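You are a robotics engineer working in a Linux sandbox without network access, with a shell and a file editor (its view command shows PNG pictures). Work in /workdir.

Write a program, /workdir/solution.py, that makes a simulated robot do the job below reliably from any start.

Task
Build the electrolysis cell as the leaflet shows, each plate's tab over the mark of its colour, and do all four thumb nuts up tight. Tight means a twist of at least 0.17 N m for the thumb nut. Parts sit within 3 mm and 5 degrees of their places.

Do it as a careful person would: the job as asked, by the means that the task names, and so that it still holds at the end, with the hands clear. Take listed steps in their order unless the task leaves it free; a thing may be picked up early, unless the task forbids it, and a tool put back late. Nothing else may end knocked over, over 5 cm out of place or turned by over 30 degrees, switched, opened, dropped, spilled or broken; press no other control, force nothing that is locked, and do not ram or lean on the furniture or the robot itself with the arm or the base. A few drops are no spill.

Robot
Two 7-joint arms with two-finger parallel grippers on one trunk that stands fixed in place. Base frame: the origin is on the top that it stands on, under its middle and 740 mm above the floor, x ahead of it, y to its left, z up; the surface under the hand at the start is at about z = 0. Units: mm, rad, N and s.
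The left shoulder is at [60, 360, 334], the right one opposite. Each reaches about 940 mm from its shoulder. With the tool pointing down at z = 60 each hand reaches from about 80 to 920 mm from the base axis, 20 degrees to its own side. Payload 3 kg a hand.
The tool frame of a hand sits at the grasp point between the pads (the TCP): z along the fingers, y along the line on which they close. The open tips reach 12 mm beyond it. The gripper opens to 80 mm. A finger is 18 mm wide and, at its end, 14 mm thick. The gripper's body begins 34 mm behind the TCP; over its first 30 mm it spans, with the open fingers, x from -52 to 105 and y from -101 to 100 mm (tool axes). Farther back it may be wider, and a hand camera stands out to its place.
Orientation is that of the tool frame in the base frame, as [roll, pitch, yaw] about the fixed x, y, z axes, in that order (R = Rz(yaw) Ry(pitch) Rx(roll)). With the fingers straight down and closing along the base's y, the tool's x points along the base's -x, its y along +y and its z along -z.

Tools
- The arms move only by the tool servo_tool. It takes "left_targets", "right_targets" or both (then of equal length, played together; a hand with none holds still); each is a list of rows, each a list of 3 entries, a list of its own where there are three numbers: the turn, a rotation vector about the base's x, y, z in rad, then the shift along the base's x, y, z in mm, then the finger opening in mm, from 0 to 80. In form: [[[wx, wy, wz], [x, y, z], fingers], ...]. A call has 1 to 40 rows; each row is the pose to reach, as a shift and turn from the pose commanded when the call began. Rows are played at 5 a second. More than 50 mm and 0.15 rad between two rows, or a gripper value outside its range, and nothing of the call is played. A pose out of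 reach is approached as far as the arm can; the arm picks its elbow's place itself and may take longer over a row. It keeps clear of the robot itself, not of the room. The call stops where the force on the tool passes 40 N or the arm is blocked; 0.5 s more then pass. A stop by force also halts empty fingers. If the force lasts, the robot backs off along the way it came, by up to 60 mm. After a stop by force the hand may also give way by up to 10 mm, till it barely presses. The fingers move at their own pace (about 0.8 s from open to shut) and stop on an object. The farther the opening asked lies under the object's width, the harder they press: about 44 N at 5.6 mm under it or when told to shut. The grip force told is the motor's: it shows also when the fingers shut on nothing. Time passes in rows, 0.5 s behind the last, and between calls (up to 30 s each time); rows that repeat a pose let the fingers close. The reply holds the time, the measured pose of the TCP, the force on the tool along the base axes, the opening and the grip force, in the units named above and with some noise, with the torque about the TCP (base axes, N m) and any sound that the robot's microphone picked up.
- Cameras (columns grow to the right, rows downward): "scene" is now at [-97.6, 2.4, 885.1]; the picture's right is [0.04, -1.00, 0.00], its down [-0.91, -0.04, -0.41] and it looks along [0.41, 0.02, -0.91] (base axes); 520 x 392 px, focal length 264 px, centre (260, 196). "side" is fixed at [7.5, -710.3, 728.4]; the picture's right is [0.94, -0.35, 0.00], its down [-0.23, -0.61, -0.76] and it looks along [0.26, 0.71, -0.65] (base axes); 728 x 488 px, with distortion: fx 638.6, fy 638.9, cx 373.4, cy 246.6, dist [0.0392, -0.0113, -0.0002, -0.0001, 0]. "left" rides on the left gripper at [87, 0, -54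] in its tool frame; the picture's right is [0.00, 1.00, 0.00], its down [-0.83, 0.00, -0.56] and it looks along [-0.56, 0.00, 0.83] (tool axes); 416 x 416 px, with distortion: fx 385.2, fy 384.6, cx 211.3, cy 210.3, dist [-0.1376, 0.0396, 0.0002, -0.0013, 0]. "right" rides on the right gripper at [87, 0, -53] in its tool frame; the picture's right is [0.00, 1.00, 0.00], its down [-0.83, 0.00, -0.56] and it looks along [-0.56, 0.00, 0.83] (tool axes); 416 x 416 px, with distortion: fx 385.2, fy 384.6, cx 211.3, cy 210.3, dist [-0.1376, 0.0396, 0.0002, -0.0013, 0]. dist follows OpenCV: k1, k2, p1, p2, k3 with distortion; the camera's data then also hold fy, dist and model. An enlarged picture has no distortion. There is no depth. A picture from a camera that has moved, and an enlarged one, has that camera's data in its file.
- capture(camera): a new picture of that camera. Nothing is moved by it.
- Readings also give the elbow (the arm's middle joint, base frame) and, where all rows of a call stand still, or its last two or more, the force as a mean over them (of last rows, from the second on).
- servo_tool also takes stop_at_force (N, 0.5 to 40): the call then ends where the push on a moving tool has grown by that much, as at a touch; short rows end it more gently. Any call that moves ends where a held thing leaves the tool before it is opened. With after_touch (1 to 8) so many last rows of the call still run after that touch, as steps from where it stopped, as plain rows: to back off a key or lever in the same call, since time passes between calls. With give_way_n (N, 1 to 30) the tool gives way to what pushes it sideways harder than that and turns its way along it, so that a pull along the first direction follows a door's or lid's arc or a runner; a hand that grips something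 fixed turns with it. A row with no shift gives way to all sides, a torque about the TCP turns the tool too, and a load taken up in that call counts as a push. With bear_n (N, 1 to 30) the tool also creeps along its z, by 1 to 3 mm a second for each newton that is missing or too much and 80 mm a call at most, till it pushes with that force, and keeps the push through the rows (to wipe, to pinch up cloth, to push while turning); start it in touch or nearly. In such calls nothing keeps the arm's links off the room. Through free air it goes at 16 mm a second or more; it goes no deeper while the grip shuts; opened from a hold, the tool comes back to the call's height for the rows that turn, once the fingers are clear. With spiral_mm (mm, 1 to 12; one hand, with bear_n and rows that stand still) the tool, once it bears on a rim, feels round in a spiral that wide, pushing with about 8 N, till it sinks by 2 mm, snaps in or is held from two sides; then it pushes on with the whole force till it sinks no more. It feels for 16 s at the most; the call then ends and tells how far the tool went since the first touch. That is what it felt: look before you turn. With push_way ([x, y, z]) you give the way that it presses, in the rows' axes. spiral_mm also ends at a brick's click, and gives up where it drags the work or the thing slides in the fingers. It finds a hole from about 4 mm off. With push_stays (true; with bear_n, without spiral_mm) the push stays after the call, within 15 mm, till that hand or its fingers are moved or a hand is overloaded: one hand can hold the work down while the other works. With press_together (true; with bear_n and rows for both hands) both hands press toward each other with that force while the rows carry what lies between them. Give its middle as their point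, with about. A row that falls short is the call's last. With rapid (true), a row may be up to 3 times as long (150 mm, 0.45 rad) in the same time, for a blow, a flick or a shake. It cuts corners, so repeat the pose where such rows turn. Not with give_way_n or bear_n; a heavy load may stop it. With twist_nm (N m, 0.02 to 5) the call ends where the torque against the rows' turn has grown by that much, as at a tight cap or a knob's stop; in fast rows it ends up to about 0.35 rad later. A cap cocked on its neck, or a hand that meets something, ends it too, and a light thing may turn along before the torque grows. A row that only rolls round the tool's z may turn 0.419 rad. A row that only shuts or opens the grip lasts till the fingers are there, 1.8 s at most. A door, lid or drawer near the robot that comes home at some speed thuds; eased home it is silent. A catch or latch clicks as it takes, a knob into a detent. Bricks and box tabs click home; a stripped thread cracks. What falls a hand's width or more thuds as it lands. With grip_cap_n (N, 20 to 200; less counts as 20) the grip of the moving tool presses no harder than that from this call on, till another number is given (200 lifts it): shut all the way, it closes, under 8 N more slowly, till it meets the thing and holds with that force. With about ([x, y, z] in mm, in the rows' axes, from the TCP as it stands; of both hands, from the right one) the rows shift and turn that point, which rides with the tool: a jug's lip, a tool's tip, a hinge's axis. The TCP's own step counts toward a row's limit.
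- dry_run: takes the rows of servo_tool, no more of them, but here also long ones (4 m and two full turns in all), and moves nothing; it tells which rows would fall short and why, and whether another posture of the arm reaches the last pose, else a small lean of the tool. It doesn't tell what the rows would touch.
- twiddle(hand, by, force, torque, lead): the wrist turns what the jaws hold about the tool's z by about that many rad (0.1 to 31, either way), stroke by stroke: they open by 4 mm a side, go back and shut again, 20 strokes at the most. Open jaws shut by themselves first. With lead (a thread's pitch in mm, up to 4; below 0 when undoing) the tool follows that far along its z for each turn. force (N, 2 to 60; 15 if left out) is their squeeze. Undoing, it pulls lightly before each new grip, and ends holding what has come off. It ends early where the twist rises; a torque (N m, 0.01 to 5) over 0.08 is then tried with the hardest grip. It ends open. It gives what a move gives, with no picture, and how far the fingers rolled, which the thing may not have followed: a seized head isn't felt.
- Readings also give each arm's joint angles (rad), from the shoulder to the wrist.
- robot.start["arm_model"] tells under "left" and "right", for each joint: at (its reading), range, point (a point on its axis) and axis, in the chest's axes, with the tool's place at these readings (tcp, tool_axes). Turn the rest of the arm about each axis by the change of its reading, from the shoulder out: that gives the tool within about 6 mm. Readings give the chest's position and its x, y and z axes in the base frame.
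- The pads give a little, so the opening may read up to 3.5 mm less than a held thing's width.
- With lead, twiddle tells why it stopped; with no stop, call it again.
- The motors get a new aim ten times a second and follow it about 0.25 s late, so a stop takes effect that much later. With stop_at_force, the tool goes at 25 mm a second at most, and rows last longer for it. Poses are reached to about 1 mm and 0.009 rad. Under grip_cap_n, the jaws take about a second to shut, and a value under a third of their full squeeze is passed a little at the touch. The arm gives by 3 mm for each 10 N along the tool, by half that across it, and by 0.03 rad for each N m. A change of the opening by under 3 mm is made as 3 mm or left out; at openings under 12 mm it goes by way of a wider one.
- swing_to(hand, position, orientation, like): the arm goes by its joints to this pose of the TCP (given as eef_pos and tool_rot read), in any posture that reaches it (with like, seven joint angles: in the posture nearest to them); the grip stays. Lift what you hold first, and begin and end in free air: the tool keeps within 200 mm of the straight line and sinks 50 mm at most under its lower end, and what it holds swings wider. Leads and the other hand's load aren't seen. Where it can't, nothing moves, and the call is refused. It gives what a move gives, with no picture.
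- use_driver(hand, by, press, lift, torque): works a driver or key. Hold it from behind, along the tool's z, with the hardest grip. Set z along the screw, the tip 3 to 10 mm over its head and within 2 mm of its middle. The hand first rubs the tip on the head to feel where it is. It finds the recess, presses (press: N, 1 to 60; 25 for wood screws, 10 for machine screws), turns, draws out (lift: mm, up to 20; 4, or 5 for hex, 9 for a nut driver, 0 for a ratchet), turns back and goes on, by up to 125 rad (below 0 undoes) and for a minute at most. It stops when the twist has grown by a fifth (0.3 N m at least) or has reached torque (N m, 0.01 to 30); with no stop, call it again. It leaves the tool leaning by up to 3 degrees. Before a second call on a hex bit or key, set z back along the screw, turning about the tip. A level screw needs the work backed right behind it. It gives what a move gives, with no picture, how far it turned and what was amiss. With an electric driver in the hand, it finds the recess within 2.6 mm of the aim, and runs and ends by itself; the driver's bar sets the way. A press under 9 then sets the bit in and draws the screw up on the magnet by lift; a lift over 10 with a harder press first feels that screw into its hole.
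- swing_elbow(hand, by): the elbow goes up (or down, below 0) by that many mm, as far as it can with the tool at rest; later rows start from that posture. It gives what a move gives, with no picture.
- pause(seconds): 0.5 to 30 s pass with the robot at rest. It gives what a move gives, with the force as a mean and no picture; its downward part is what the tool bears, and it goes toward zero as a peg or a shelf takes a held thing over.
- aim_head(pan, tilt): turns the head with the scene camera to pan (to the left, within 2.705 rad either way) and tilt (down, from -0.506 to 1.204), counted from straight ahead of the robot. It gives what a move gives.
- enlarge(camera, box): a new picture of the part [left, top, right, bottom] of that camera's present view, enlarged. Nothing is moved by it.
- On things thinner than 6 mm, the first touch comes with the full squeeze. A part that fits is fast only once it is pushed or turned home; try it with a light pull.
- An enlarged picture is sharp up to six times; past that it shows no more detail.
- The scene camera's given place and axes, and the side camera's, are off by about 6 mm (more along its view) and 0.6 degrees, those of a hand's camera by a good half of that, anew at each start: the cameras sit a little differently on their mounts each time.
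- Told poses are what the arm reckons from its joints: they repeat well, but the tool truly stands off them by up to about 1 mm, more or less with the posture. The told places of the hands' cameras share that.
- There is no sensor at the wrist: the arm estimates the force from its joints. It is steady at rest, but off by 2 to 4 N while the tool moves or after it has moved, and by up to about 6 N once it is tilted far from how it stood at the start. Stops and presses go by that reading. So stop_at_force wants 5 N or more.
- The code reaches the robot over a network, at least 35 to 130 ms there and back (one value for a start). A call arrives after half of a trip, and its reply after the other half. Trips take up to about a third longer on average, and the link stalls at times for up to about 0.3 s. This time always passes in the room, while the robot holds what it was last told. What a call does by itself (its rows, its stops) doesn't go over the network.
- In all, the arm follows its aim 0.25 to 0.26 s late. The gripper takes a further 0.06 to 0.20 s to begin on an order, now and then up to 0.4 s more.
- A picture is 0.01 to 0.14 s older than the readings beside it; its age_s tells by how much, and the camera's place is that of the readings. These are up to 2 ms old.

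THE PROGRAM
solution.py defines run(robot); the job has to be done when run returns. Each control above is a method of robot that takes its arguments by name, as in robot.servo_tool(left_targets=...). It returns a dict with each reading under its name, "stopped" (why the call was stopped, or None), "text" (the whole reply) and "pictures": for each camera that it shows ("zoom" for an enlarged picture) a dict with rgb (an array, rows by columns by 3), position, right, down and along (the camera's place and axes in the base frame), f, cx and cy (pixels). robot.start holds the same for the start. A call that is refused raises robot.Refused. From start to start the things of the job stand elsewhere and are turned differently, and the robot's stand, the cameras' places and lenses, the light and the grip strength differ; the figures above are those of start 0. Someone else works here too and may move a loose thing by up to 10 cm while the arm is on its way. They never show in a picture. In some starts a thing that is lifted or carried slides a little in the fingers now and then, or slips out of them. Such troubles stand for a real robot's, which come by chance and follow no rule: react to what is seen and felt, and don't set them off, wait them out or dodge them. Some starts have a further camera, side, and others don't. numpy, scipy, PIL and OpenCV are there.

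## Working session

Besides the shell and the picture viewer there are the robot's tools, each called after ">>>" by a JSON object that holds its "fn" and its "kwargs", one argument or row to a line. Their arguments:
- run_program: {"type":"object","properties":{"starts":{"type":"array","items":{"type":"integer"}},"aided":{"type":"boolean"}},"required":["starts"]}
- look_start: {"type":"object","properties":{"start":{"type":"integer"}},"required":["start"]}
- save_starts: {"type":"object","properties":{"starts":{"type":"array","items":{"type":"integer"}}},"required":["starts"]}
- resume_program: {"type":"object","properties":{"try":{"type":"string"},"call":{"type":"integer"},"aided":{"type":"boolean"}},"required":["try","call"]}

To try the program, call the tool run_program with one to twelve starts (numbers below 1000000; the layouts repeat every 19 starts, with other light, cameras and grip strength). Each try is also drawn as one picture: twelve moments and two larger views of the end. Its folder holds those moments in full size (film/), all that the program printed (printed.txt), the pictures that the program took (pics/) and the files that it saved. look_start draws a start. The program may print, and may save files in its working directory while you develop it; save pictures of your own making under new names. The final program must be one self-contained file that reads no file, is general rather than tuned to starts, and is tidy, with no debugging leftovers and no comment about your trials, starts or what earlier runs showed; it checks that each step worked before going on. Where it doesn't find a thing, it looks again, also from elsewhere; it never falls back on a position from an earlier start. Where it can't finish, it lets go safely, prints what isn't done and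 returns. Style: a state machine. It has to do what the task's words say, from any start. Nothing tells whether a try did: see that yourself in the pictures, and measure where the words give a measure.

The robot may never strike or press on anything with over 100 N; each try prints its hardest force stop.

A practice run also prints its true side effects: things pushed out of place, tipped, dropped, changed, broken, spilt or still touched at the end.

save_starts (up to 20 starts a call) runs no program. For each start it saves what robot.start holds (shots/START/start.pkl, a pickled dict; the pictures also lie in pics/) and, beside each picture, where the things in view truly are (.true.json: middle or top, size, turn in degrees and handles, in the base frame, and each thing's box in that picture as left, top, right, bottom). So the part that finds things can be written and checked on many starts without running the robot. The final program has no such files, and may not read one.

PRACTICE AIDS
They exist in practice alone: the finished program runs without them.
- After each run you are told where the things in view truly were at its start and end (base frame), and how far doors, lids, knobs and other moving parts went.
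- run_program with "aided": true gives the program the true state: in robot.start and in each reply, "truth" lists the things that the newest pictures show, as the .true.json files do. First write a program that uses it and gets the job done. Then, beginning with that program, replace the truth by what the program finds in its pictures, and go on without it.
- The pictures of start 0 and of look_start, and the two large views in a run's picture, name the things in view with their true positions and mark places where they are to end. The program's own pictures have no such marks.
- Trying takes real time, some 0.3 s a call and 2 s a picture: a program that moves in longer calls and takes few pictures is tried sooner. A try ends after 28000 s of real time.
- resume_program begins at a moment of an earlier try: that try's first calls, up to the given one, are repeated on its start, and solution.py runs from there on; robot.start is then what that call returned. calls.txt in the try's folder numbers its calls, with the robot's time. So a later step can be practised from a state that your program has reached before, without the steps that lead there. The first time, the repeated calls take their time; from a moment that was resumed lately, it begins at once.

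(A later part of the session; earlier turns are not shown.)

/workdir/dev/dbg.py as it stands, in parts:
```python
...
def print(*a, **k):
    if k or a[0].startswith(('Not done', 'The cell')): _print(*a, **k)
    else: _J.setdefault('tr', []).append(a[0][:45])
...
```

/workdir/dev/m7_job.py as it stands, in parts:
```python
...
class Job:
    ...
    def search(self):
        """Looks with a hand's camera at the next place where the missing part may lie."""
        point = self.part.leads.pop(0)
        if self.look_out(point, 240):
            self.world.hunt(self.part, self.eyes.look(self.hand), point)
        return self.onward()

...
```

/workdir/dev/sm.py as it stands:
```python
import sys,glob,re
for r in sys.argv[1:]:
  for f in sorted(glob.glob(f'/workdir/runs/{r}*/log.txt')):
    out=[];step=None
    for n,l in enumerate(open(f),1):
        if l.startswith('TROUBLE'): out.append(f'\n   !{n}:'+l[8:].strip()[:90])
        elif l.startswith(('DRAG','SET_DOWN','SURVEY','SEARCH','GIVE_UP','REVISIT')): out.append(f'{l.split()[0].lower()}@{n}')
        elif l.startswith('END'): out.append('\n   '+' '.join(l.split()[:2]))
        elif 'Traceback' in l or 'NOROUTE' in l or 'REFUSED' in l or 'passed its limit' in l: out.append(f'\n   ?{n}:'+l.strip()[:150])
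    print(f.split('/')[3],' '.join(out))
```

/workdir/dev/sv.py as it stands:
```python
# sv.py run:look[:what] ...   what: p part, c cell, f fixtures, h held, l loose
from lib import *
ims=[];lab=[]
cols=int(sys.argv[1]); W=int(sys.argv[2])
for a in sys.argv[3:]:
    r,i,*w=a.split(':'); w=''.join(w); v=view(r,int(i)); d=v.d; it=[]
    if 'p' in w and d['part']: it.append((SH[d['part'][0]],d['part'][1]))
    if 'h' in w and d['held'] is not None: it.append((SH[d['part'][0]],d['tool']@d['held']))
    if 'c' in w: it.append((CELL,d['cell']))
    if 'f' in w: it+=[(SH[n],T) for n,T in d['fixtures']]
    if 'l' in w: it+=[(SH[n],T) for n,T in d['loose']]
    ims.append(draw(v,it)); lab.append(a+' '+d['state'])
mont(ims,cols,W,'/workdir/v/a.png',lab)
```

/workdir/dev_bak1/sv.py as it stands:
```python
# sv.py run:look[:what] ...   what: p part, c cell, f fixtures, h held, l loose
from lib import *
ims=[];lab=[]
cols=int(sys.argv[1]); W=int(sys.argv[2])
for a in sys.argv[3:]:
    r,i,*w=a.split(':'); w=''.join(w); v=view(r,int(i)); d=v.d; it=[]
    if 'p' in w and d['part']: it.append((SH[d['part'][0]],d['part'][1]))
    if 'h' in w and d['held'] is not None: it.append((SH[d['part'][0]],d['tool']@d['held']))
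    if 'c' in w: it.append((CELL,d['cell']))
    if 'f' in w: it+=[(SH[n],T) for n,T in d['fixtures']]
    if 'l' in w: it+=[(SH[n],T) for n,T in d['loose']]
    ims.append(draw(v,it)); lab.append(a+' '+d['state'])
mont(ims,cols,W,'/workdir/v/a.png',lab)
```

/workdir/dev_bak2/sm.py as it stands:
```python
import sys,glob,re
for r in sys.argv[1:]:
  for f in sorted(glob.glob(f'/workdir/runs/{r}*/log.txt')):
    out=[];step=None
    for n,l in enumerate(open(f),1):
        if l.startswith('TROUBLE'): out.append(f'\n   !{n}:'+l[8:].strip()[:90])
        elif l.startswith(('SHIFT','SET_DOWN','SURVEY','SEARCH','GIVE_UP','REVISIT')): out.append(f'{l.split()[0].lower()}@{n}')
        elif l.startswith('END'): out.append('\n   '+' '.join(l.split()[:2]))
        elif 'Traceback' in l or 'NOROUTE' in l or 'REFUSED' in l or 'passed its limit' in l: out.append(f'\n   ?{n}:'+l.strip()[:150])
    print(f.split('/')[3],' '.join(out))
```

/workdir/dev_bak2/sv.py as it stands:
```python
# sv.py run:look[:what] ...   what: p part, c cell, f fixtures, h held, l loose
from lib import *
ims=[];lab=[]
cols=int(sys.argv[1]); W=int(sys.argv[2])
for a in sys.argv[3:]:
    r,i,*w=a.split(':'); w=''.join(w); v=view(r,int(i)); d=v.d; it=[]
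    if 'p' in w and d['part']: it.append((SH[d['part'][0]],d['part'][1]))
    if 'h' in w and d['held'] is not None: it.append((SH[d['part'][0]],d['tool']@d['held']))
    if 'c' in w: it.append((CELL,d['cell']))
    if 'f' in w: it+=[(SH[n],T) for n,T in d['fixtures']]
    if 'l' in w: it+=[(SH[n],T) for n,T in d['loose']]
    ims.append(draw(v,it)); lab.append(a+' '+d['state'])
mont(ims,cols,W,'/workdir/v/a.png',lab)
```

>>> {"fn": "run_program", "kwargs": {
  "starts": [18,20,21,22,24,25],
  "aided": true
}}

```text
start 18: the program ran to its end; ended at 1741 s after 1350 calls; force stops 0; side effects: none; picture: runs/027_start18/film.png
truly, at the start (base frame, mm): cell base middle [166.0, 77.0, 40.0], turned -105.0 degrees; cell gasket middle [214.0, 453.0, 20.0], turned -90.0 degrees; anode plate middle [311.0, 314.0, 20.0], turned -110.0 degrees; membrane frame middle [298.0, 443.0, 20.0], turned -85.0 degrees; cathode plate middle [207.0, 309.0, 20.0], turned -94.0 degrees; cell gasket middle [403.0, 324.0, 14.0], turned -91.0 degrees; top cell block middle [200.0, -163.0, 9.0], turned 127.0 degrees; clamp bar middle [340.0, -95.0, 18.0], turned -89.0 degrees; clamp bar middle [356.0, -154.0, 18.0], turned -96.0 degrees; thumb nut middle [427.0, 63.0, 8.0], turned -38.0 degrees; thumb nut middle [340.0, -236.0, 12.0], turned 55.0 degrees; thumb nut middle [280.0, 69.0, 8.0], turned 165.0 degrees; thumb nut middle [298.0, -6.0, 8.0], turned -131.0 degrees; leaflet middle [579.0, 100.0, 133.0], turned -90.0 degrees
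truly, at the end (base frame, mm): cell base middle [167.0, 75.0, 40.0], turned -106.0 degrees; cell gasket middle [167.0, 75.0, 31.0], turned 74.0 degrees; anode plate middle [170.0, 86.0, 34.0], turned -106.0 degrees; membrane frame middle [168.0, 76.0, 37.0], turned 74.0 degrees; cathode plate middle [164.0, 64.0, 41.0], turned -105.0 degrees; cell gasket middle [167.0, 75.0, 44.0], turned -106.0 degrees; top cell block middle [167.0, 76.0, 54.0], turned 75.0 degrees; clamp bar middle [160.0, 51.0, 67.0], turned -106.0 degrees; clamp bar middle [173.0, 101.0, 67.0], turned -106.0 degrees; thumb nut middle [135.0, 111.0, 79.0], turned 22.0 degrees; thumb nut middle [121.0, 61.0, 79.0], turned 147.0 degrees; thumb nut middle [212.0, 90.0, 79.0], turned 56.0 degrees; thumb nut middle [198.0, 40.0, 79.0], turned -49.0 degrees
The cell is built and its four nuts are tight.

start 20: the program ran to its end; ended at 1562 s after 1233 calls; force stops 6, the hardest at 50 N; side effects: none; picture: runs/027_start20/film.png
truly, at the start (base frame, mm): cell base middle [179.0, -48.0, 40.0], turned -109.0 degrees; cell gasket middle [275.0, 344.0, 20.0], turned -83.0 degrees; anode plate middle [342.0, 216.0, 20.0], turned -89.0 degrees; membrane frame middle [369.0, 352.0, 20.0], turned -93.0 degrees; cathode plate middle [261.0, 220.0, 20.0], turned -93.0 degrees; cell gasket middle [425.0, 185.0, 16.0], turned -90.0 degrees; top cell block middle [235.0, -313.0, 9.0], turned 81.0 degrees; clamp bar middle [405.0, -250.0, 18.0], turned -85.0 degrees; clamp bar middle [422.0, -310.0, 17.0], turned -90.0 degrees; thumb nut middle [436.0, -173.0, 12.0], turned 74.0 degrees; thumb nut middle [449.0, -413.0, 8.0], turned 166.0 degrees; thumb nut middle [611.0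, -273.0, 8.0], turned -69.0 degrees; thumb nut middle [325.0, -15.0, 8.0], turned -61.0 degrees; leaflet middle [630.0, -30.0, 133.0], turned -89.0 degrees
truly, at the end (base frame, mm): cell base middle [178.0, -48.0, 40.0], turned -110.0 degrees; cell gasket middle [178.0, -49.0, 44.0], turned -109.0 degrees; anode plate middle [181.0, -37.0, 34.0], turned -110.0 degrees; membrane frame middle [178.0, -49.0, 38.0], turned -109.0 degrees; cathode plate middle [174.0, -60.0, 41.0], turned -109.0 degrees; cell gasket middle [178.0, -48.0, 31.0], turned -109.0 degrees; top cell block middle [178.0, -48.0, 55.0], turned -110.0 degrees; clamp bar middle [186.0, -24.0, 68.0], turned -110.0 degrees; clamp bar middle [169.0, -72.0, 68.0], turned -110.0 degrees; thumb nut middle [149.0, -10.0, 79.0], turned 40.0 degrees; thumb nut middle [132.0, -59.0, 79.0], turned 2.0 degrees; thumb nut middle [224.0, -37.0, 79.0], turned 57.0 degrees; thumb nut middle [207.0, -86.0, 79.0], turned -108.0 degrees
The cell is built and its four nuts are tight.

start 21: the program ran to its end; ended at 2116 s after 1559 calls; force stops 1, the hardest at 40 N; side effects: none; picture: runs/027_start21/film.png
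truly, at the start (base frame, mm): cell base middle [290.0, 5.0, 40.0], turned 31.0 degrees; cell gasket middle [269.0, 347.0, 20.0], turned -89.0 degrees; anode plate middle [363.0, 220.0, 20.0], turned -88.0 degrees; membrane frame middle [442.0, 358.0, 6.0], turned -87.0 degrees; cathode plate middle [275.0, 202.0, 20.0], turned -91.0 degrees; cell gasket middle [452.0, 223.0, 14.0], turned -103.0 degrees; top cell block middle [260.0, -175.0, 9.0], turned -67.0 degrees; clamp bar middle [409.0, -200.0, 18.0], turned -82.0 degrees; clamp bar middle [389.0, -270.0, 18.0], turned -90.0 degrees; thumb nut middle [279.0, -416.0, 8.0], turned -129.0 degrees; thumb nut middle [448.0, -61.0, 8.0], turned -19.0 degrees; thumb nut middle [450.0, -396.0, 8.0], turned -160.0 degrees; thumb nut middle [281.0, -320.0, 8.0], turned 162.0 degrees; leaflet middle [623.0, -35.0, 133.0], turned -89.0 degrees
truly, at the end (base frame, mm): cell base middle [289.0, 5.0, 40.0], turned 30.0 degrees; cell gasket middle [289.0, 5.0, 31.0], turned -150.0 degrees; anode plate middle [279.0, 0.0, 34.0], turned 30.0 degrees; membrane frame middle [290.0, 5.0, 38.0], turned -150.0 degrees; cathode plate middle [299.0, 12.0, 41.0], turned 30.0 degrees; cell gasket middle [289.0, 5.0, 44.0], turned -150.0 degrees; top cell block middle [288.0, 5.0, 54.0], turned 31.0 degrees; clamp bar middle [267.0, -8.0, 67.0], turned 30.0 degrees; clamp bar middle [311.0, 18.0, 67.0], turned 30.0 degrees; thumb nut middle [332.0, -16.0, 79.0], turned -171.0 degrees; thumb nut middle [291.0, 53.0, 79.0], turned 57.0 degrees; thumb nut middle [246.0, 27.0, 79.0], turned -41.0 degrees; thumb nut middle [287.0, -42.0, 79.0], turned 140.0 degrees
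The cell is built and its four nuts are tight.

start 22: the program ran to its end; ended at 1536 s after 1094 calls; force stops 0; side effects: none; picture: runs/027_start22/film.png
truly, at the start (base frame, mm): cell base middle [180.0, -79.0, 40.0], turned 1.0 degrees; cell gasket middle [237.0, 298.0, 19.0], turned -90.0 degrees; anode plate middle [318.0, 148.0, 20.0], turned -86.0 degrees; membrane frame middle [362.0, 303.0, 6.0], turned -91.0 degrees; cathode plate middle [223.0, 173.0, 20.0], turned -89.0 degrees; cell gasket middle [403.0, 166.0, 17.0], turned -93.0 degrees; top cell block middle [154.0, -233.0, 9.0], turned -51.0 degrees; clamp bar middle [355.0, -284.0, 18.0], turned -81.0 degrees; clamp bar middle [350.0, -350.0, 18.0], turned -94.0 degrees; thumb nut middle [325.0, -58.0, 8.0], turned 67.0 degrees; thumb nut middle [294.0, -197.0, 12.0], turned 3.0 degrees; thumb nut middle [318.0, -430.0, 8.0], turned 173.0 degrees; thumb nut middle [398.0, -42.0, 8.0], turned 33.0 degrees; leaflet middle [550.0, -123.0, 133.0], turned -92.0 degrees
truly, at the end (base frame, mm): cell base middle [179.0, -77.0, 40.0], turned 0.0 degrees; cell gasket middle [179.0, -76.0, 44.0], turned -179.0 degrees; anode plate middle [168.0, -77.0, 34.0], turned 1.0 degrees; membrane frame middle [179.0, -76.0, 38.0], turned -179.0 degrees; cathode plate middle [192.0, -76.0, 41.0], turned 1.0 degrees; cell gasket middle [180.0, -77.0, 31.0], turned -179.0 degrees; top cell block middle [180.0, -77.0, 55.0], turned 0.0 degrees; clamp bar middle [153.0, -77.0, 68.0], turned -180.0 degrees; clamp bar middle [205.0, -76.0, 68.0], turned 0.0 degrees; thumb nut middle [154.0, -117.0, 79.0], turned -120.0 degrees; thumb nut middle [205.0, -36.0, 79.0], turned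 54.0 degrees; thumb nut middle [153.0, -37.0, 79.0], turned -59.0 degrees; thumb nut middle [206.0, -116.0, 79.0], turned -24.0 degrees
The cell is built and its four nuts are tight.

start 24: the program ran to its end; ended at 1725 s after 1244 calls; force stops 0; side effects: none; picture: runs/027_start24/film.png
truly, at the start (base frame, mm): cell base middle [215.0, 36.0, 40.0], turned -164.0 degrees; cell gasket middle [213.0, 399.0, 20.0], turned -88.0 degrees; anode plate middle [330.0, 257.0, 20.0], turned -94.0 degrees; membrane frame middle [321.0, 400.0, 20.0], turned -77.0 degrees; cathode plate middle [229.0, 274.0, 20.0], turned -93.0 degrees; cell gasket middle [405.0, 245.0, 20.0], turned -90.0 degrees; top cell block middle [200.0, -217.0, 9.0], turned -124.0 degrees; clamp bar middle [355.0, -196.0, 18.0], turned -91.0 degrees; clamp bar middle [340.0, -239.0, 18.0], turned -96.0 degrees; thumb nut middle [344.0, -283.0, 12.0], turned 85.0 degrees; thumb nut middle [65.0, -63.0, 8.0], turned 10.0 degrees; thumb nut middle [358.0, -82.0, 9.0], turned 29.0 degrees; thumb nut middle [510.0, -231.0, 8.0], turned 152.0 degrees; leaflet middle [558.0, 43.0, 133.0], turned -88.0 degrees
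truly, at the end (base frame, mm): cell base middle [216.0, 34.0, 40.0], turned -164.0 degrees; cell gasket middle [216.0, 33.0, 44.0], turned -164.0 degrees; anode plate middle [227.0, 37.0, 34.0], turned -164.0 degrees; membrane frame middle [216.0, 34.0, 38.0], turned -164.0 degrees; cathode plate middle [204.0, 30.0, 41.0], turned -164.0 degrees; cell gasket middle [216.0, 34.0, 31.0], turned 16.0 degrees; top cell block middle [216.0, 34.0, 55.0], turned -164.0 degrees; clamp bar middle [241.0, 41.0, 68.0], turned 15.0 degrees; clamp bar middle [192.0, 26.0, 68.0], turned -164.0 degrees; thumb nut middle [202.0, -12.0, 79.0], turned 157.0 degrees; thumb nut middle [252.0, 3.0, 79.0], turned -147.0 degrees; thumb nut middle [230.0, 80.0, 79.0], turned 142.0 degrees; thumb nut middle [180.0, 65.0, 79.0], turned -93.0 degrees
The cell is built and its four nuts are tight.

start 25: the program ran to its end; ended at 1760 s after 1347 calls; force stops 0; side effects: none; picture: runs/027_start25/film.png
truly, at the start (base frame, mm): cell base middle [366.0, -7.0, 40.0], turned 6.0 degrees; cell gasket middle [255.0, 352.0, 20.0], turned -91.0 degrees; anode plate middle [360.0, 207.0, 20.0], turned -90.0 degrees; membrane frame middle [357.0, 341.0, 20.0], turned -75.0 degrees; cathode plate middle [278.0, 200.0, 20.0], turned -90.0 degrees; cell gasket middle [463.0, 202.0, 20.0], turned -83.0 degrees; top cell block middle [236.0, -293.0, 9.0], turned -161.0 degrees; clamp bar middle [401.0, -225.0, 18.0], turned -93.0 degrees; clamp bar middle [404.0, -279.0, 18.0], turned -90.0 degrees; thumb nut middle [404.0, -353.0, 12.0], turned -84.0 degrees; thumb nut middle [222.0, 21.0, 8.0], turned -98.0 degrees; thumb nut middle [313.0, -118.0, 8.0], turned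 138.0 degrees; thumb nut middle [490.0, -177.0, 12.0], turned 70.0 degrees; leaflet middle [627.0, -19.0, 133.0], turned -88.0 degrees
truly, at the end (base frame, mm): cell base middle [364.0, -6.0, 40.0], turned 6.0 degrees; cell gasket middle [365.0, -6.0, 44.0], turned -174.0 degrees; anode plate middle [353.0, -7.0, 34.0], turned 6.0 degrees; membrane frame middle [365.0, -6.0, 38.0], turned 6.0 degrees; cathode plate middle [377.0, -5.0, 41.0], turned 6.0 degrees; cell gasket middle [364.0, -5.0, 31.0], turned 6.0 degrees; top cell block middle [365.0, -6.0, 55.0], turned -174.0 degrees; clamp bar middle [390.0, -3.0, 68.0], turned 6.0 degrees; clamp bar middle [338.0, -9.0, 68.0], turned -174.0 degrees; thumb nut middle [342.0, -48.0, 79.0], turned 35.0 degrees; thumb nut middle [394.0, -43.0, 79.0], turned 27.0 degrees; thumb nut middle [334.0, 32.0, 79.0], turned 1.0 degrees; thumb nut middle [386.0, 37.0, 79.0], turned -49.0 degrees
The cell is built and its four nuts are tight.
```

```bash
cd /workdir/dev; python3 sm.py 027 | cut -c1-200; python3 an9.py 027; for s in 18 20 21 22 24 25; do python3 an8.py 027_start$s | sed 's/ z[0-9]*//g; s/ cell/ c/g; s/cmd//g' | cut -c1-200; echo; done
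```

```text
027_start18 
   ?95:#59 swing_to REFUSED swing_to was refused: it found no way there; nothing moved 
   ?96:#60 swing_to REFUSED swing_to was refused: it found no way there; nothing moved 
   ?97:#61 swing_to REFUSED swing_to was refused: it found no way there; nothing moved 
   ?99:#63 swing_to REFUSED swing_to was refused: it found no way there; nothing moved 
   ?100:#64 swing_to REFUSED swing_to was refused: it found no way there; nothing moved 
   !101:carry the left arm finds no way 
   !252:choose there is no way to take the cathode plate as it seems to lie search@255 drag@273 set_down@309 set_down@397 set_down@487 
   END 1741.0
027_start20 
   !345:approach the left hand did not get where it should: it fell short 
   !356:approach the left hand did not get where it should: it fell short 
   !367:approach the left hand did not get where it should: it fell short 
   !381:approach the right hand did not get where it should: it fell short 
   !393:approach the right hand did not get where it should: it fell short 
   !407:approach the left hand did not get where it should: it fell short 
   !427:grip the left hand did not get where it should: it fell short 
   !442:approach the right hand did not get where it should: it fell short 
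   !454:approach the right hand did not get where it should: it fell short 
   !468:approach the left hand did not get where it should: it fell short set_down@494 set_down@856 
   ?858:#552 786.3 swing r  [335.3  -0.  185. ] y-0 t27 w 22.6 g 27.8 F [-0.6, 1.5, 1.1] Mz 0.24 stopped (right hand): the force on the tool passed its limit  
   !859:set_down the right arm was stopped on its way: stopped (right hand): the force on the tool set_down@865 
   ?866:#555 791.2 swing r  [331.7   3.4 151.4] y30 t26 w 22.6 g 27.7 F [-0.5, -0.4, 4.7] Mz 0.11 stopped (right hand): the force on the tool passed its limit 
   !867:set_down the right arm was stopped on its way: stopped (right hand): the force on the tool set_down@873 
   ?874:#558 796.1 swing r  [332.3   1.6 141.3] y75 t23 w 22.6 g 28.0 F [1.4, 0.6, 6.1] Mz -0.18 stopped (right hand): the force on the tool passed its limit  
   !875:set_down the right arm was stopped on its way: stopped (right hand): the force on the tool set_down@881 
   ?882:#561 800.8 swing r  [329.1   3.4 142.1] y65 t22 w 22.6 g 27.8 F [-0.1, -1.4, 4.8] Mz -0.03 stopped (right hand): the force on the tool passed its limi 
   !883:set_down the right arm was stopped on its way: stopped (right hand): the force on the tool set_down@889 
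   ?890:#564 805.9 swing r  [330.6   6.1 140.7] y13 t24 w 22.6 g 26.7 F [-0.6, 0.2, 0.8] Mz -0.03 stopped (right hand): the force on the tool passed its limit 
   !891:set_down the right arm was stopped on its way: stopped (right hand): the force on the tool set_down@897 
   ?899:#568 811.6 servo r  [331.8   1.7 110.9] y44 t27 w 22.6 g 27.6 F [1.4, 2.5, 1.0] Mz -0.19 stopped in row 3 (right hand): the force on the tool passed i 
   !900:set_down the right hand did not get where it should: stopped in row 3 (right hand): the fo set_down@907 
   END 1561.9
027_start21 
   !91:grip the part slipped out of the fingers search@98 
   ?227:#140 200.9 servo l {'stop_at_force': 5.0} [441.8 357.6  16.5] y93 t0 w 65.9 g 0.1 F [-1.6, 1.0, -0.6] Mz 0.04 stopped in row 10 (left hand): the force set_down@347 
   ?438:#280 swing_to REFUSED swing_to was refused: it found no way there; nothing moved 
   !601:carry the part slipped out of the fingers search@606 
   !756:approach no plan for taking the thumb nut holds set_down@791 survey@852 
   !876:approach the thumb nut is not where it was search@882 
   !895:approach the thumb nut is not where it was search@899 
   !932:approach the thumb nut is not where it was search@936 
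   !965:approach the thumb nut is not where it was search@971 
   !992:approach the thumb nut is not where it was search@998 
   !1072:thread the thread has not taken the thumb nut 
   !1102:thread the thread has not taken the thumb nut set_down@1111 set_down@1158 set_down@1192 set_down@1233 
   END 2116.0
027_start22 drag@374 
   END 1536.2
027_start24 
   !252:approach the right hand did not get where it should: it fell short 
   !270:grip the right hand did not get where it should: it fell short 
   !287:approach the right hand did not get where it should: it fell short 
   !299:approach the right hand did not get where it should: it fell short 
   !314:approach the left hand did not get where it should: it fell short 
   !327:approach the left hand did not get where it should: it fell short 
   !346:approach the right hand did not get where it should: it fell short set_down@374 set_down@832 set_down@868 set_down@916 
   END 1724.6
027_start25 
   !520:carry the part slipped out of the fingers search@525 survey@691 
   !752:thread the thread has not taken the thumb nut 
   !785:thread the thread has not taken the thumb nut 
   !816:thread the thread has not taken the thumb nut 
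   !846:thread the thread has not taken the thumb nut 
   !882:thread the thread has not taken the thumb nut 
   !911:thread the thread has not taken the thumb nut 
   !943:thread the thread has not taken the thumb nut set_down@952 
   !983:approach the thumb nut is not where it was search@987 
   END 1759.9
027_start24 476 gasket 4 w 29.0 held -2.8 -31.8 12.9 160 ['10.9*', 'sp-2.2*'] ok
gasket 0 Counter({'29': 6})
anode plate 1 Counter({'56': 6})
membrane frame 2 Counter({'56': 6})
cathode plate 3 Counter({'56': 6})
gasket 4 Counter({'56': 3, '29': 2})
top block 5 Counter({'56': 6})
clamp bar 6 Counter({'16': 6})
clamp bar 7 Counter({'16': 6})
027_start18
 n0 r 3.6 got3.49 c0 [0.0] | n1 r 3.6 got3.61 c0 [0.0] | n2 r 3.6 got3.61 c0 [0.0] | n3 r 3.6 got3.47 c0 [0.0]
 n0 r 3.6 got3.12 c0 [0.0] | n1 r 3.6 got3.46 c0 [0.0] | n2 r 3.6 got3.58 c0 [0.0] | n3 r 3.6 got3.12 c0 [0.0]
 n0 r 1.5 got0.91 c0 [1.0] | n1 r 0.6 got0.10 c0 [1.0] | n2 r 1.5 got0.89 c0 [1.0] | n3 r 1.5 got0.89 c-1 [1.0]
 n0 r 1.3 got0.54 c0 [1.0] | n1 r 0.6 got0.00 c0 [1.0] | n2 r 0.8 got0.02 c0 [1.0] |

027_start20
 n0 l 3.6 got3.49 c0 [0.0] | n1 l 3.6 got3.63 c0 [0.0] | n2 l 3.6 got3.49 c0 [0.0] | n3 l 3.6 got3.63 c0 [0.0]
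 n0 l 2.8 got2.15 c0 [1.0] | n1 l 1.8 got1.27 c0 [1.0] | n2 l 2.4 got1.78 c0 [1.0] | n3 l 2.3 got1.50 c0 [1.0]
 n0 l 0.5 got0.00 c0 [1.0] | n1 l 0.3 got0.02 c0 [1.0] | n2 l 0.3 got0.00 c0 [1.0] |

027_start21
 n0 l 3.6 got3.49 c1 [0.0] | n1 l 3.6 got3.65 c0 [0.0] | n2 l 3.6 got3.72 c0 [0.0] | n3 l 3.6 got3.46 c-1 [0.0]
 n0 l 3.6 got3.12 c0 [0.0] | n1 l 3.3 got2.79 c0 [1.0] | n2 l 3.6 got3.21 c0 [0.0] | n3 l 3.6 got3.14 c0 [0.0]
 n0 l 1.0 got0.42 c0 [1.0] | n1 l 0.4 got0.24 c0 [1.0] | n2 l 1.2 got0.47 c0 [1.0] |

027_start22
 n0 l 3.6 got3.54 c0 [0.0] | n1 l 3.6 got3.58 c0 [0.0] | n2 l 3.6 got3.51 c0 [0.0] | n3 l 3.6 got3.65 c0 [0.0]
 n0 l 1.9 got1.82 c0 [1.0] | n1 l 1.8 got1.59 c0 [1.0] | n2 l 2.6 got1.80 c0 [1.0] | n3 l 2.3 got1.82 c0 [1.0]
 n0 l 0.4 got0.00 c0 [1.0] | n1 l 0.3 got0.00 c0 [1.0] | n2 l 0.3 got0.00 c0 [1.0] |

027_start24
 n0 r 3.6 got3.46 c0 [0.0] | n1 r 3.6 got3.61 c0 [0.0] | n2 r 3.6 got3.63 c0 [0.0] | n3 r 3.6 got3.67 c0 [0.0]
 n0 r 2.4 got1.78 c0 [1.0] | n1 r 1.9 got1.45 c0 [1.0] | n2 r 2.1 got1.57 c0 [1.0] | n3 r 2.3 got1.71 c0 [1.0]
 n0 r 0.3 got0.00 c0 [1.0] | n1 r 0.4 got0.02 c0 [1.0] | n2 r 0.5 got0.00 c0 [1.0] |

027_start25
 n0 l 3.6 got3.49 c0 [0.0] | n1 l 3.6 got3.47 c0 [0.0] | n2 l 3.6 got3.49 c0 [0.0] | n3 l 3.6 got3.47 c0 [0.0]
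 n0 l 3.6 got3.60 c0 [0.0] | n1 l 2.3 got1.64 c0 [1.0] | n2 l 2.6 got1.80 c0 [1.0] | n3 l 2.2 got1.40 c0 [1.0]
 n0 l 2.3 got1.83 c0 [1.0] | n1 l 0.8 got0.02 c0 [1.0] | n2 l 0.3 got0.00 c0 [1.0] | n3 l 0.6 got0.07 c0 [1.0]
```

```bash
cd /workdir/dev; cat > an10.py <<'E'
import sys,glob,re
for r in sys.argv[1:]:
  for f in sorted(glob.glob(f'/workdir/runs/{r}*/log.txt')):
    L=open(f).read().split('\n'); print(f.split('/')[3]); cur=None
    for l in L:
        if "'grip_cap_n': 200" in l: cur=[]; g=re.search(r' g (\S+)',l)[1]
        m=re.search(r' w (\S+) g .* Mz (\S+)',l)
        if m and cur is not None: cur.append((float(m[1]),float(m[2])))
        if 'STROKE' in l and cur:
            k=l.split()[2]
            if k in '01': print(' ',k,g,'w',''.join(str(int(min(9,max(0,(w-21.2)/.2)))) for w,m in cur[:-2]),'M',' '.join('%d'%round(100*m) for w,m in cur[:-1]))
            cur=None
E
python3 an10.py 027_start18 027_start20 027_start22 027_start25
```

```text
027_start18
  0 28.3 w 42222222222222222222222222222 M -3 3 3 4 3 9 14 8 -7 -8 -1 4 1 -1 -6 6 1 2 -12 -17 -12 -12 -4 7 -3 -3 2 7 -7 -7
  1 28.8 w 99999999999999999999999999999 M 4 2 6 12 10 -4 -7 -17 -2 6 16 12 4 -9 -2 -10 -6 -12 -1 0 -4 -6 -12 -16 -20 -21 -11 -6 2 0
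  0 28.7 w 99999999999999999999996322222 M -17 -13 -21 -18 -25 -20 -4 -9 -2 14 12 2 3 2 0 4 14 20 16 12 15 9 8 -3 9 14 22 20 33 2
  1 29.1 w 22222222222222222222222222225 M -9 -4 -12 -6 2 8 6 12 5 4 4 16 26 19 12 20 17 11 15 19 11 16 23 13 13 19 21 30 11 -12
  0 29.3 w 9985222222236 M -1 4 12 -15 9 26 27 30 39 40 31 40 33 4
  1 28.7 w 962248 M -30 -15 -16 32 38 25 4
  0 29.3 w 77789952226 M 1 24 30 20 17 1 -6 -16 29 40 47 16
  1 28.9 w 985247 M -13 -1 -13 18 27 20 -7
027_start20
  0 35.0 w 22222222222222222222222222222 M -2 -12 -12 -1 4 -2 -11 -11 -4 -6 -2 -7 -12 -16 -3 -7 -9 5 -6 -8 -10 -12 3 -11 -8 0 -8 -10 -5 -4
  1 34.9 w 77777777777777777777777555555 M -4 -9 -10 5 4 -1 -10 -8 -17 1 -8 1 -3 -15 -4 -3 -9 0 10 -3 -10 7 2 -8 -8 -15 2 3 -4 -2
  0 35.2 w 88888888888888852222247 M -3 -9 -2 1 -2 -9 8 -7 -2 -2 -9 3 -3 13 -5 -23 -22 19 22 21 41 24 27 -8
  1 35.2 w 888742222222237 M -2 -8 10 -2 -18 -4 12 10 14 34 13 45 33 29 23 -2
  0 35.7 w 74248 M 2 -11 25 20 30 -2
  1 35.5 w 247 M -4 34 19 -9
027_start22
  0 43.0 w 75555555555555555555555555555 M 5 4 4 1 -6 10 12 7 -1 4 1 -2 -3 12 8 12 11 -2 -2 14 19 -1 -6 -13 -10 8 5 3 -3 0
  1 42.8 w 88888888888888888888888888888 M 9 10 17 -3 -3 6 -5 -1 0 5 1 -2 -6 -1 7 8 -3 9 -3 -8 -5 -9 -9 -4 -8 4 -3 -8 1 1
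  0 43.4 w 1111111111111147 M -3 5 -18 -9 -10 -3 4 12 22 27 15 27 38 36 25 11 -20
  1 43.0 w 111111111111137 M -16 -3 13 -3 -3 3 0 20 15 24 38 37 50 38 29 4
  0 42.6 w 3147 M -2 38 39 13 -6
  1 42.6 w 037 M -7 35 40 3
027_start25
  0 34.9 w 22222222222222222222222222222 M 6 6 4 12 6 24 6 -2 10 17 12 11 8 21 -3 9 21 25 22 16 12 15 8 13 0 13 13 6 28 29
  1 35.5 w 22222222222222222222222222222 M 10 16 8 2 8 4 -3 8 20 18 16 10 9 18 16 4 16 -3 -4 7 22 28 7 10 16 21 31 17 26 29
  0 34.4 w 88888888888888888888888888888 M -5 9 9 7 8 16 17 20 13 21 2 19 11 13 3 18 -5 15 -5 -2 18 9 26 -5 9 18 -5 3 -7 -5
  1 35.4 w 8888888888852222237 M -2 22 5 22 -1 13 28 26 14 28 17 24 6 17 29 60 43 41 39 13
  0 34.9 w 5222222222222222358 M -4 25 13 31 16 32 16 27 38 14 15 20 37 31 40 50 48 24 34 2
  1 34.8 w 7874035 M 3 21 2 -11 28 40 32 3
  0 34.9 w 985237 M 22 23 4 7 39 31 2
```

```bash
cd /workdir/runs; sed -n 846,915p 027_start20/log.txt | cut -c1-175 | grep -v "^RECOVER\|^CARRY"
```

```text
  #543 773.6 servo r {'stop_at_force': 8.0} [ 610.8 -275.2   32.4] y-86 t27 w 34.6 g 0.0 F [-0.4, -0.7, 2.1] Mz 0.03  
  #544 775.1 servo r {'stop_at_force': 5.0} [ 610.9 -274.7   16. ] y-86 t27 w 34.6 g 0.0 F [-0.8, 0.5, 2.7] Mz -0.11  
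  #545 776.5 servo r {'grip_cap_n': 30} [ 610.8 -274.6   15.9] y-86 t27 w 22.9 g 28.1 F [-0.8, 0.6, 2.7] Mz -0.12  
  #546 777.6 servo r  [ 611.  -275.5   31.4] y-86 t27 w 22.9 g 27.8 F [-1.9, 0.2, 1.2] Mz -0.08  
  #547 778.8 servo r  [ 610.6 -274.5   61. ] y-86 t27 w 22.9 g 27.8 F [-2.9, -0.1, 0.4] Mz -0.27  
  #548 779.9 servo r  [ 610.9 -275.3  126.3] y-86 t27 w 22.9 g 28.0 F [-0.8, -1.3, 0.5] Mz -0.13  
  look 91 r
    best_fit thumb nut (610.9 -273.1 118.0 y-41 t0) 0.44  err[-0.1 -0.1  0. ] tt0
   plan right (610.9 -275.0 16.1 y-86 t153) c11.1 w24.0 o34   part (610.7 -272.2 7.5 y-41 t0) held (1.8 -0.0 8.2 y-48 t153) cpu0
SET_DOWN thumb nut 11
  #551 785.3 swing r  [331.3  -0.1 216.1] y-0 t27 w 22.6 g 27.7 F [0.3, 1.3, 0.6] Mz 0.07  
  #552 786.3 swing r  [335.3  -0.  185. ] y-0 t27 w 22.6 g 27.8 F [-0.6, 1.5, 1.1] Mz 0.24 stopped (right hand): the force on the tool passed its limit at 40 N ( 
TROUBLE set_down the right arm was stopped on its way: stopped (right hand): the force on the tool passed its limit at 40 N (the readings are from after the stop); the command
  look 92 r
    best_fit thumb nut (333.9 -0.2 177.3 y45 t0) 0.40  err[-0.1 -0.2  0.3] tt0
   plan right (332.1 -0.0 16.1 y-0 t153) c0.3 w24.0 o0   part (610.7 -272.2 7.5 y-41 t0) held (2.4 0.2 7.8 y-48 t153) cpu0
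SET_DOWN thumb nut 11
  #555 791.2 swing r  [331.7   3.4 151.4] y30 t26 w 22.6 g 27.7 F [-0.5, -0.4, 4.7] Mz 0.11 stopped (right hand): the force on the tool passed its limit at 40 N ( 
TROUBLE set_down the right arm was stopped on its way: stopped (right hand): the force on the tool passed its limit at 40 N (the readings are from after the stop); the command
  look 93 r
    best_fit thumb nut (330.0 2.5 143.1 y74 t2) 0.37  err[ 0.  -0.5  0.1] tt2
   plan right (330.9 1.2 16.2 y45 t153) c0.3 w24.0 o0   part (610.7 -272.2 7.5 y-41 t0) held (1.9 0.2 8.1 y-48 t153) cpu0
SET_DOWN thumb nut 11
  #558 796.1 swing r  [332.3   1.6 141.3] y75 t23 w 22.6 g 28.0 F [1.4, 0.6, 6.1] Mz -0.18 stopped (right hand): the force on the tool passed its limit at 40 N ( 
TROUBLE set_down the right arm was stopped on its way: stopped (right hand): the force on the tool passed its limit at 40 N (the readings are from after the stop); the command
  look 94 r
    best_fit thumb nut (332.1 0.7 133.1 y119 t5) 0.44  err[0.1 0.7 0.1] tt5
   plan right (329.8 2.0 16.1 y90 t153) c0.4 w24.0 o0   part (610.7 -272.2 7.5 y-41 t0) held (2.3 0.5 7.9 y-48 t153) cpu0
SET_DOWN thumb nut 11
  #561 800.8 swing r  [329.1   3.4 142.1] y65 t22 w 22.6 g 27.8 F [-0.1, -1.4, 4.8] Mz -0.03 stopped (right hand): the force on the tool passed its limit at 43 N ( 
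TROUBLE set_down the right arm was stopped on its way: stopped (right hand): the force on the tool passed its limit at 43 N (the readings are from after the stop); the command
  look 95 r
    best_fit thumb nut (328.6 2.9 133.9 y108 t8) 0.42  err[ 0.6 -0.1 -0.1] tt8
   plan right (331.4 -0.8 16.3 y-45 t153) c0.6 w24.0 o0   part (610.7 -272.2 7.5 y-41 t0) held (2.3 0.5 7.9 y-48 t153) cpu0
SET_DOWN thumb nut 11
  #564 805.9 swing r  [330.6   6.1 140.7] y13 t24 w 22.6 g 26.7 F [-0.6, 0.2, 0.8] Mz -0.03 stopped (right hand): the force on the tool passed its limit at 50 N ( 
TROUBLE set_down the right arm was stopped on its way: stopped (right hand): the force on the tool passed its limit at 50 N (the readings are from after the stop); the command
  look 96 r
    best_fit thumb nut (330.0 6.2 133.2 y55 t6) 0.41  err[1.  0.2 0.2] tt6
   plan right (331.6 0.4 16.3 y0 t153) c2.8 w24.0 o0   part (610.7 -272.2 7.5 y-41 t0) held (2.5 0.2 7.8 y-48 t153) cpu0
SET_DOWN thumb nut 11
  #567 810.6 swing r  [331.3   0.8 126.2] y45 t27 w 22.6 g 27.3 F [1.3, 1.2, 0.4] Mz -0.31  
  #568 811.6 servo r  [331.8   1.7 110.9] y44 t27 w 22.6 g 27.6 F [1.4, 2.5, 1.0] Mz -0.19 stopped in row 3 (right hand): the force on the tool passed its limit  
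TROUBLE set_down the right hand did not get where it should: stopped in row 3 (right hand): the force on the tool passed its limit at 40 N (the readings are from after the sto
  #569 812.3 servo r  [332.1   1.1 129.9] y44 t27 w 22.6 g 27.6 F [0.5, 1.5, -0.9] Mz -0.07  
  look 97 r
    best_fit thumb nut (331.1 -0.4 121.3 y89 t1) 0.40  err[ 0.1 -0.4  0.3] tt1
   plan right (330.8 1.1 16.2 y45 t153) c2.7 w24.0 o0   part (610.7 -272.2 7.5 y-41 t0) held (2.1 0.2 8.1 y-48 t153) cpu0
SET_DOWN thumb nut 11
  #572 817.7 servo r  [329.3   1.9 126.5] y90 t27 w 22.6 g 27.2 F [-0.4, 1.6, -1.0] Mz -0.07  
  #573 818.8 servo r  [330.7   1.   61.3] y90 t26 w 22.6 g 27.4 F [2.7, 0.0, 2.4] Mz -0.3  
  #574 820.0 servo r {'stop_at_force': 8.0} [331.6   2.1  56.9] y89 t25 w 22.6 g 27.5 F [2.3, -0.7, 0.1] Mz -0.32 stopped in row 2 (right hand): the force on the tool changed 
  #575 821.1 servo r {'stop_at_force': 5.0} [332.5   2.3  55.5] y89 t25 w 22.6 g 27.2 F [3.1, -0.9, 0.9] Mz -0.37 stopped in row 3 (right hand): the force on the tool changed 
  #576 822.1 servo r  [332.3   2.3  56. ] y89 t25 w 31.7 g 0.1 F [4.1, -1.2, 2.2] Mz -0.41  
  #577 823.5 servo r  [331.4   1.9 100.1] y90 t25 w 31.7 g 0.1 F [0.9, 1.5, -1.1] Mz 0.0  
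  #578 824.2 servo r  [328.4   1.4 125.4] y90 t27 w 31.7 g 0.1 F [1.3, 2.6, -2.0] Mz -0.04  
  look 98 r
```

```bash
cd /workdir/runs/027_start20; ls . film pics | head -60; sed -n 549,556p calls.txt | cut -c1-420
```

```text
.:
calls.txt
film
film.png
log.txt
pics
printed.txt
solution.py
views.pkl

film:
00_0s.png
01_46s.png
02_100s.png
03_158s.png
04_249s.png
05_384s.png
06_532s.png
07_697s.png
08_861s.png
09_1061s.png
10_1307s.png
11_1562s.png

pics:
000_left.json
000_left.png
000_right.json
000_right.png
000_scene.json
000_scene.png
000_side.json
000_side.png
007_scene.json
007_scene.png
008_zoom.json
008_zoom.png
009_zoom.json
009_zoom.png
010_zoom.json
010_zoom.png
011_zoom.json
011_zoom.png
012_zoom.json
012_zoom.png
013_zoom.json
013_zoom.png
018_left.json
018_left.png
022_left.json
022_left.png
025_left.json
025_left.png
029_left.json
029_left.png
035_right.json
035_right.png
039_right.json
039_right.png
042_right.json
549 781.0 s pause
550 781.0 s capture
551 785.3 s swing_to
552 786.3 s swing_to
553 787.3 s pause
554 787.4 s capture
555 791.2 s swing_to
556 792.2 s pause
```

View /workdir/runs/027_start20/film.png

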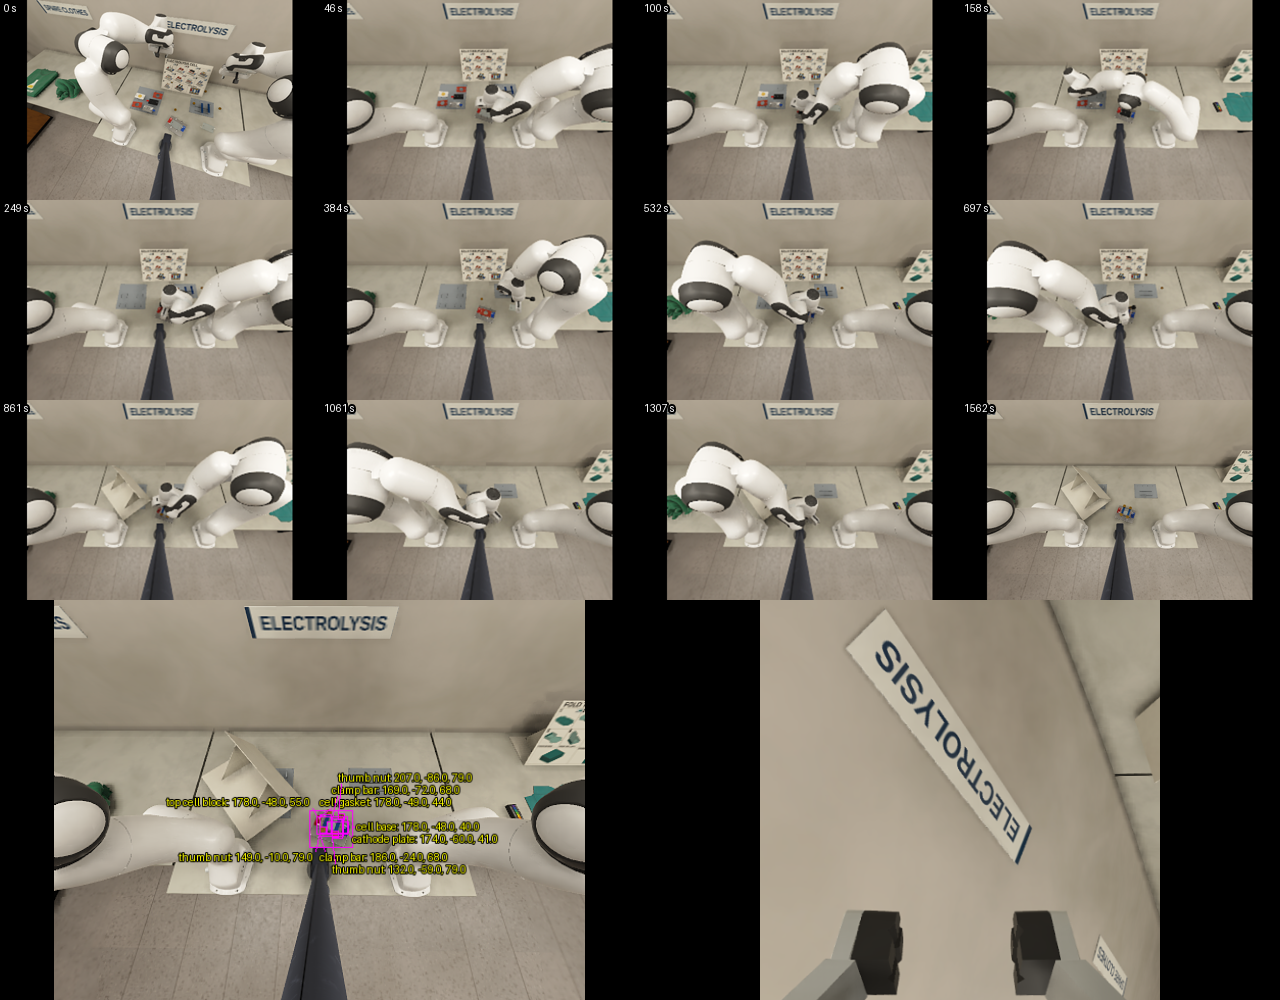

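```bash
cd /workdir/runs; sed -n 818,846p 027_start20/log.txt | cut -c1-175; cd ../dev; python3 sv.py 3 480 027_start20:89:f 027_start20:90:f 027_start20:91:f 027_start20:92 027_start20:93 027_start20:98
```

```text
THREAD thumb nut 10
  #523 739.5 servo r  [133.8 -59.3  96.9] y11 t0 w 22.6 g 26.6 F [-0.7, -0.4, 0.1] Mz -0.04  
  #524 740.3 servo r  [135.2 -58.3  96.8] y11 t0 w 22.6 g 26.4 F [-0.7, -0.8, -0.2] Mz -0.06  
  #525 741.0 servo r  [134.7 -58.6  96.9] y11 t0 w 22.6 g 27.0 F [-0.5, -0.4, -0.2] Mz -0.09  
  #526 741.8 servo r  [134.6 -58.8  96.5] y11 t0 w 22.6 g 26.7 F [-0.8, -0.1, 0.3] Mz -0.21  
  #527 743.3 servo r {'stop_at_force': 5.0} [134.7 -59.   92.7] y11 t0 w 21.6 g 23.5 F [-0.4, -1.1, 1.1] Mz 0.15 stopped in row 5 (right hand): the force on the tool changed b
  #528 749.1 servo r {'bear_n': 5.0, 'about': [-1.3562798706186356, -0.45887401475884815, -7.717094983738292]} [129.6 -58.9  92.3] y165 t0 w 21.6 g 23.3 F [-9.0, -0.6, 4.7] Mz
  #529 751.4 servo r {'stop_at_force': 11.0} [129.7 -59.6  92.1] y165 t0 w 21.6 g 23.2 F [-1.9, 2.3, -4.8] Mz -0.27 stopped in row 9 (right hand): the force on the tool change
  #530 752.3 servo r  [131.9 -59.6  92.4] y165 t0 w 31.5 g 0.0 F [-1.1, 0.7, -0.3] Mz -0.16  
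  #531 753.5 servo r  [131.2 -59.4 117.5] y165 t0 w 31.5 g 0.0 F [-1.1, 1.1, -0.6] Mz -0.06  
  #532 754.6 servo r  [131.8 -59.8 152.6] y165 t0 w 31.5 g 0.0 F [-0.3, -0.8, -0.5] Mz 0.04  
  #533 755.4 servo r  [131.9 -59.6 178.2] y165 t0 w 31.5 g 0.1 F [-0.8, 0.8, 0.5] Mz -0.01  
CHOOSE thumb nut 11
   plan right (612.9 -280.6 18.2 y-90 t153) c13.8 w24.0 o34   part (612.1 -277.7 7.9 y152 t4) held None cpu1
APPROACH thumb nut 11
  #534 761.3 swing r  [ 546.4 -290.3  258.3] y-90 t27 w 31.5 g 0.1 F [-2.1, 0.4, 1.9] Mz -0.12  
  #535 762.8 swing r  [ 616.  -280.7  127.9] y-90 t27 w 31.5 g 0.0 F [-1.3, 1.0, 1.9] Mz -0.04  
  look 89 r
    locate thumb nut (610.8 -272.6 7.9 y137 t1) 0.75  err[-0.2  0.4 -0.1] tt0
    best_fit leaflet (540.3 -31.2 0.0 y-0 t0) 0.40  err[6.8 0.5 0. ] tt0
  #538 766.4 servo r  [ 616.  -280.9  128. ] y-90 t27 w 34.6 g 0.1 F [-1.3, 1.0, 1.8] Mz -0.04  
  #539 769.6 servo r {'stop_at_force': 12.0} [ 610.5 -274.5   61.2] y-93 t27 w 34.6 g 0.1 F [-1.2, -0.9, 2.4] Mz -0.18  
  look 90 r
    locate thumb nut (610.7 -272.6 7.7 y36 t0) 0.59  err[-0.3  0.4 -0.3] tt0
    best_fit leaflet (537.1 -30.1 0.0 y0 t0) 0.46  err[3.6 1.5 0. ] tt0
   plan right (610.9 -275.0 16.1 y-86 t153) c11.1 w24.0 o34   part (610.7 -272.2 7.5 y-41 t0) held None cpu2
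GRIP thumb nut 11
  #542 772.3 servo r  [ 610.1 -274.6   50.5] y-86 t27 w 34.6 g 0.1 F [-1.1, -2.0, 3.1] Mz -0.15  
  #543 773.6 servo r {'stop_at_force': 8.0} [ 610.8 -275.2   32.4] y-86 t27 w 34.6 g 0.0 F [-0.4, -0.7, 2.1] Mz 0.03  
```

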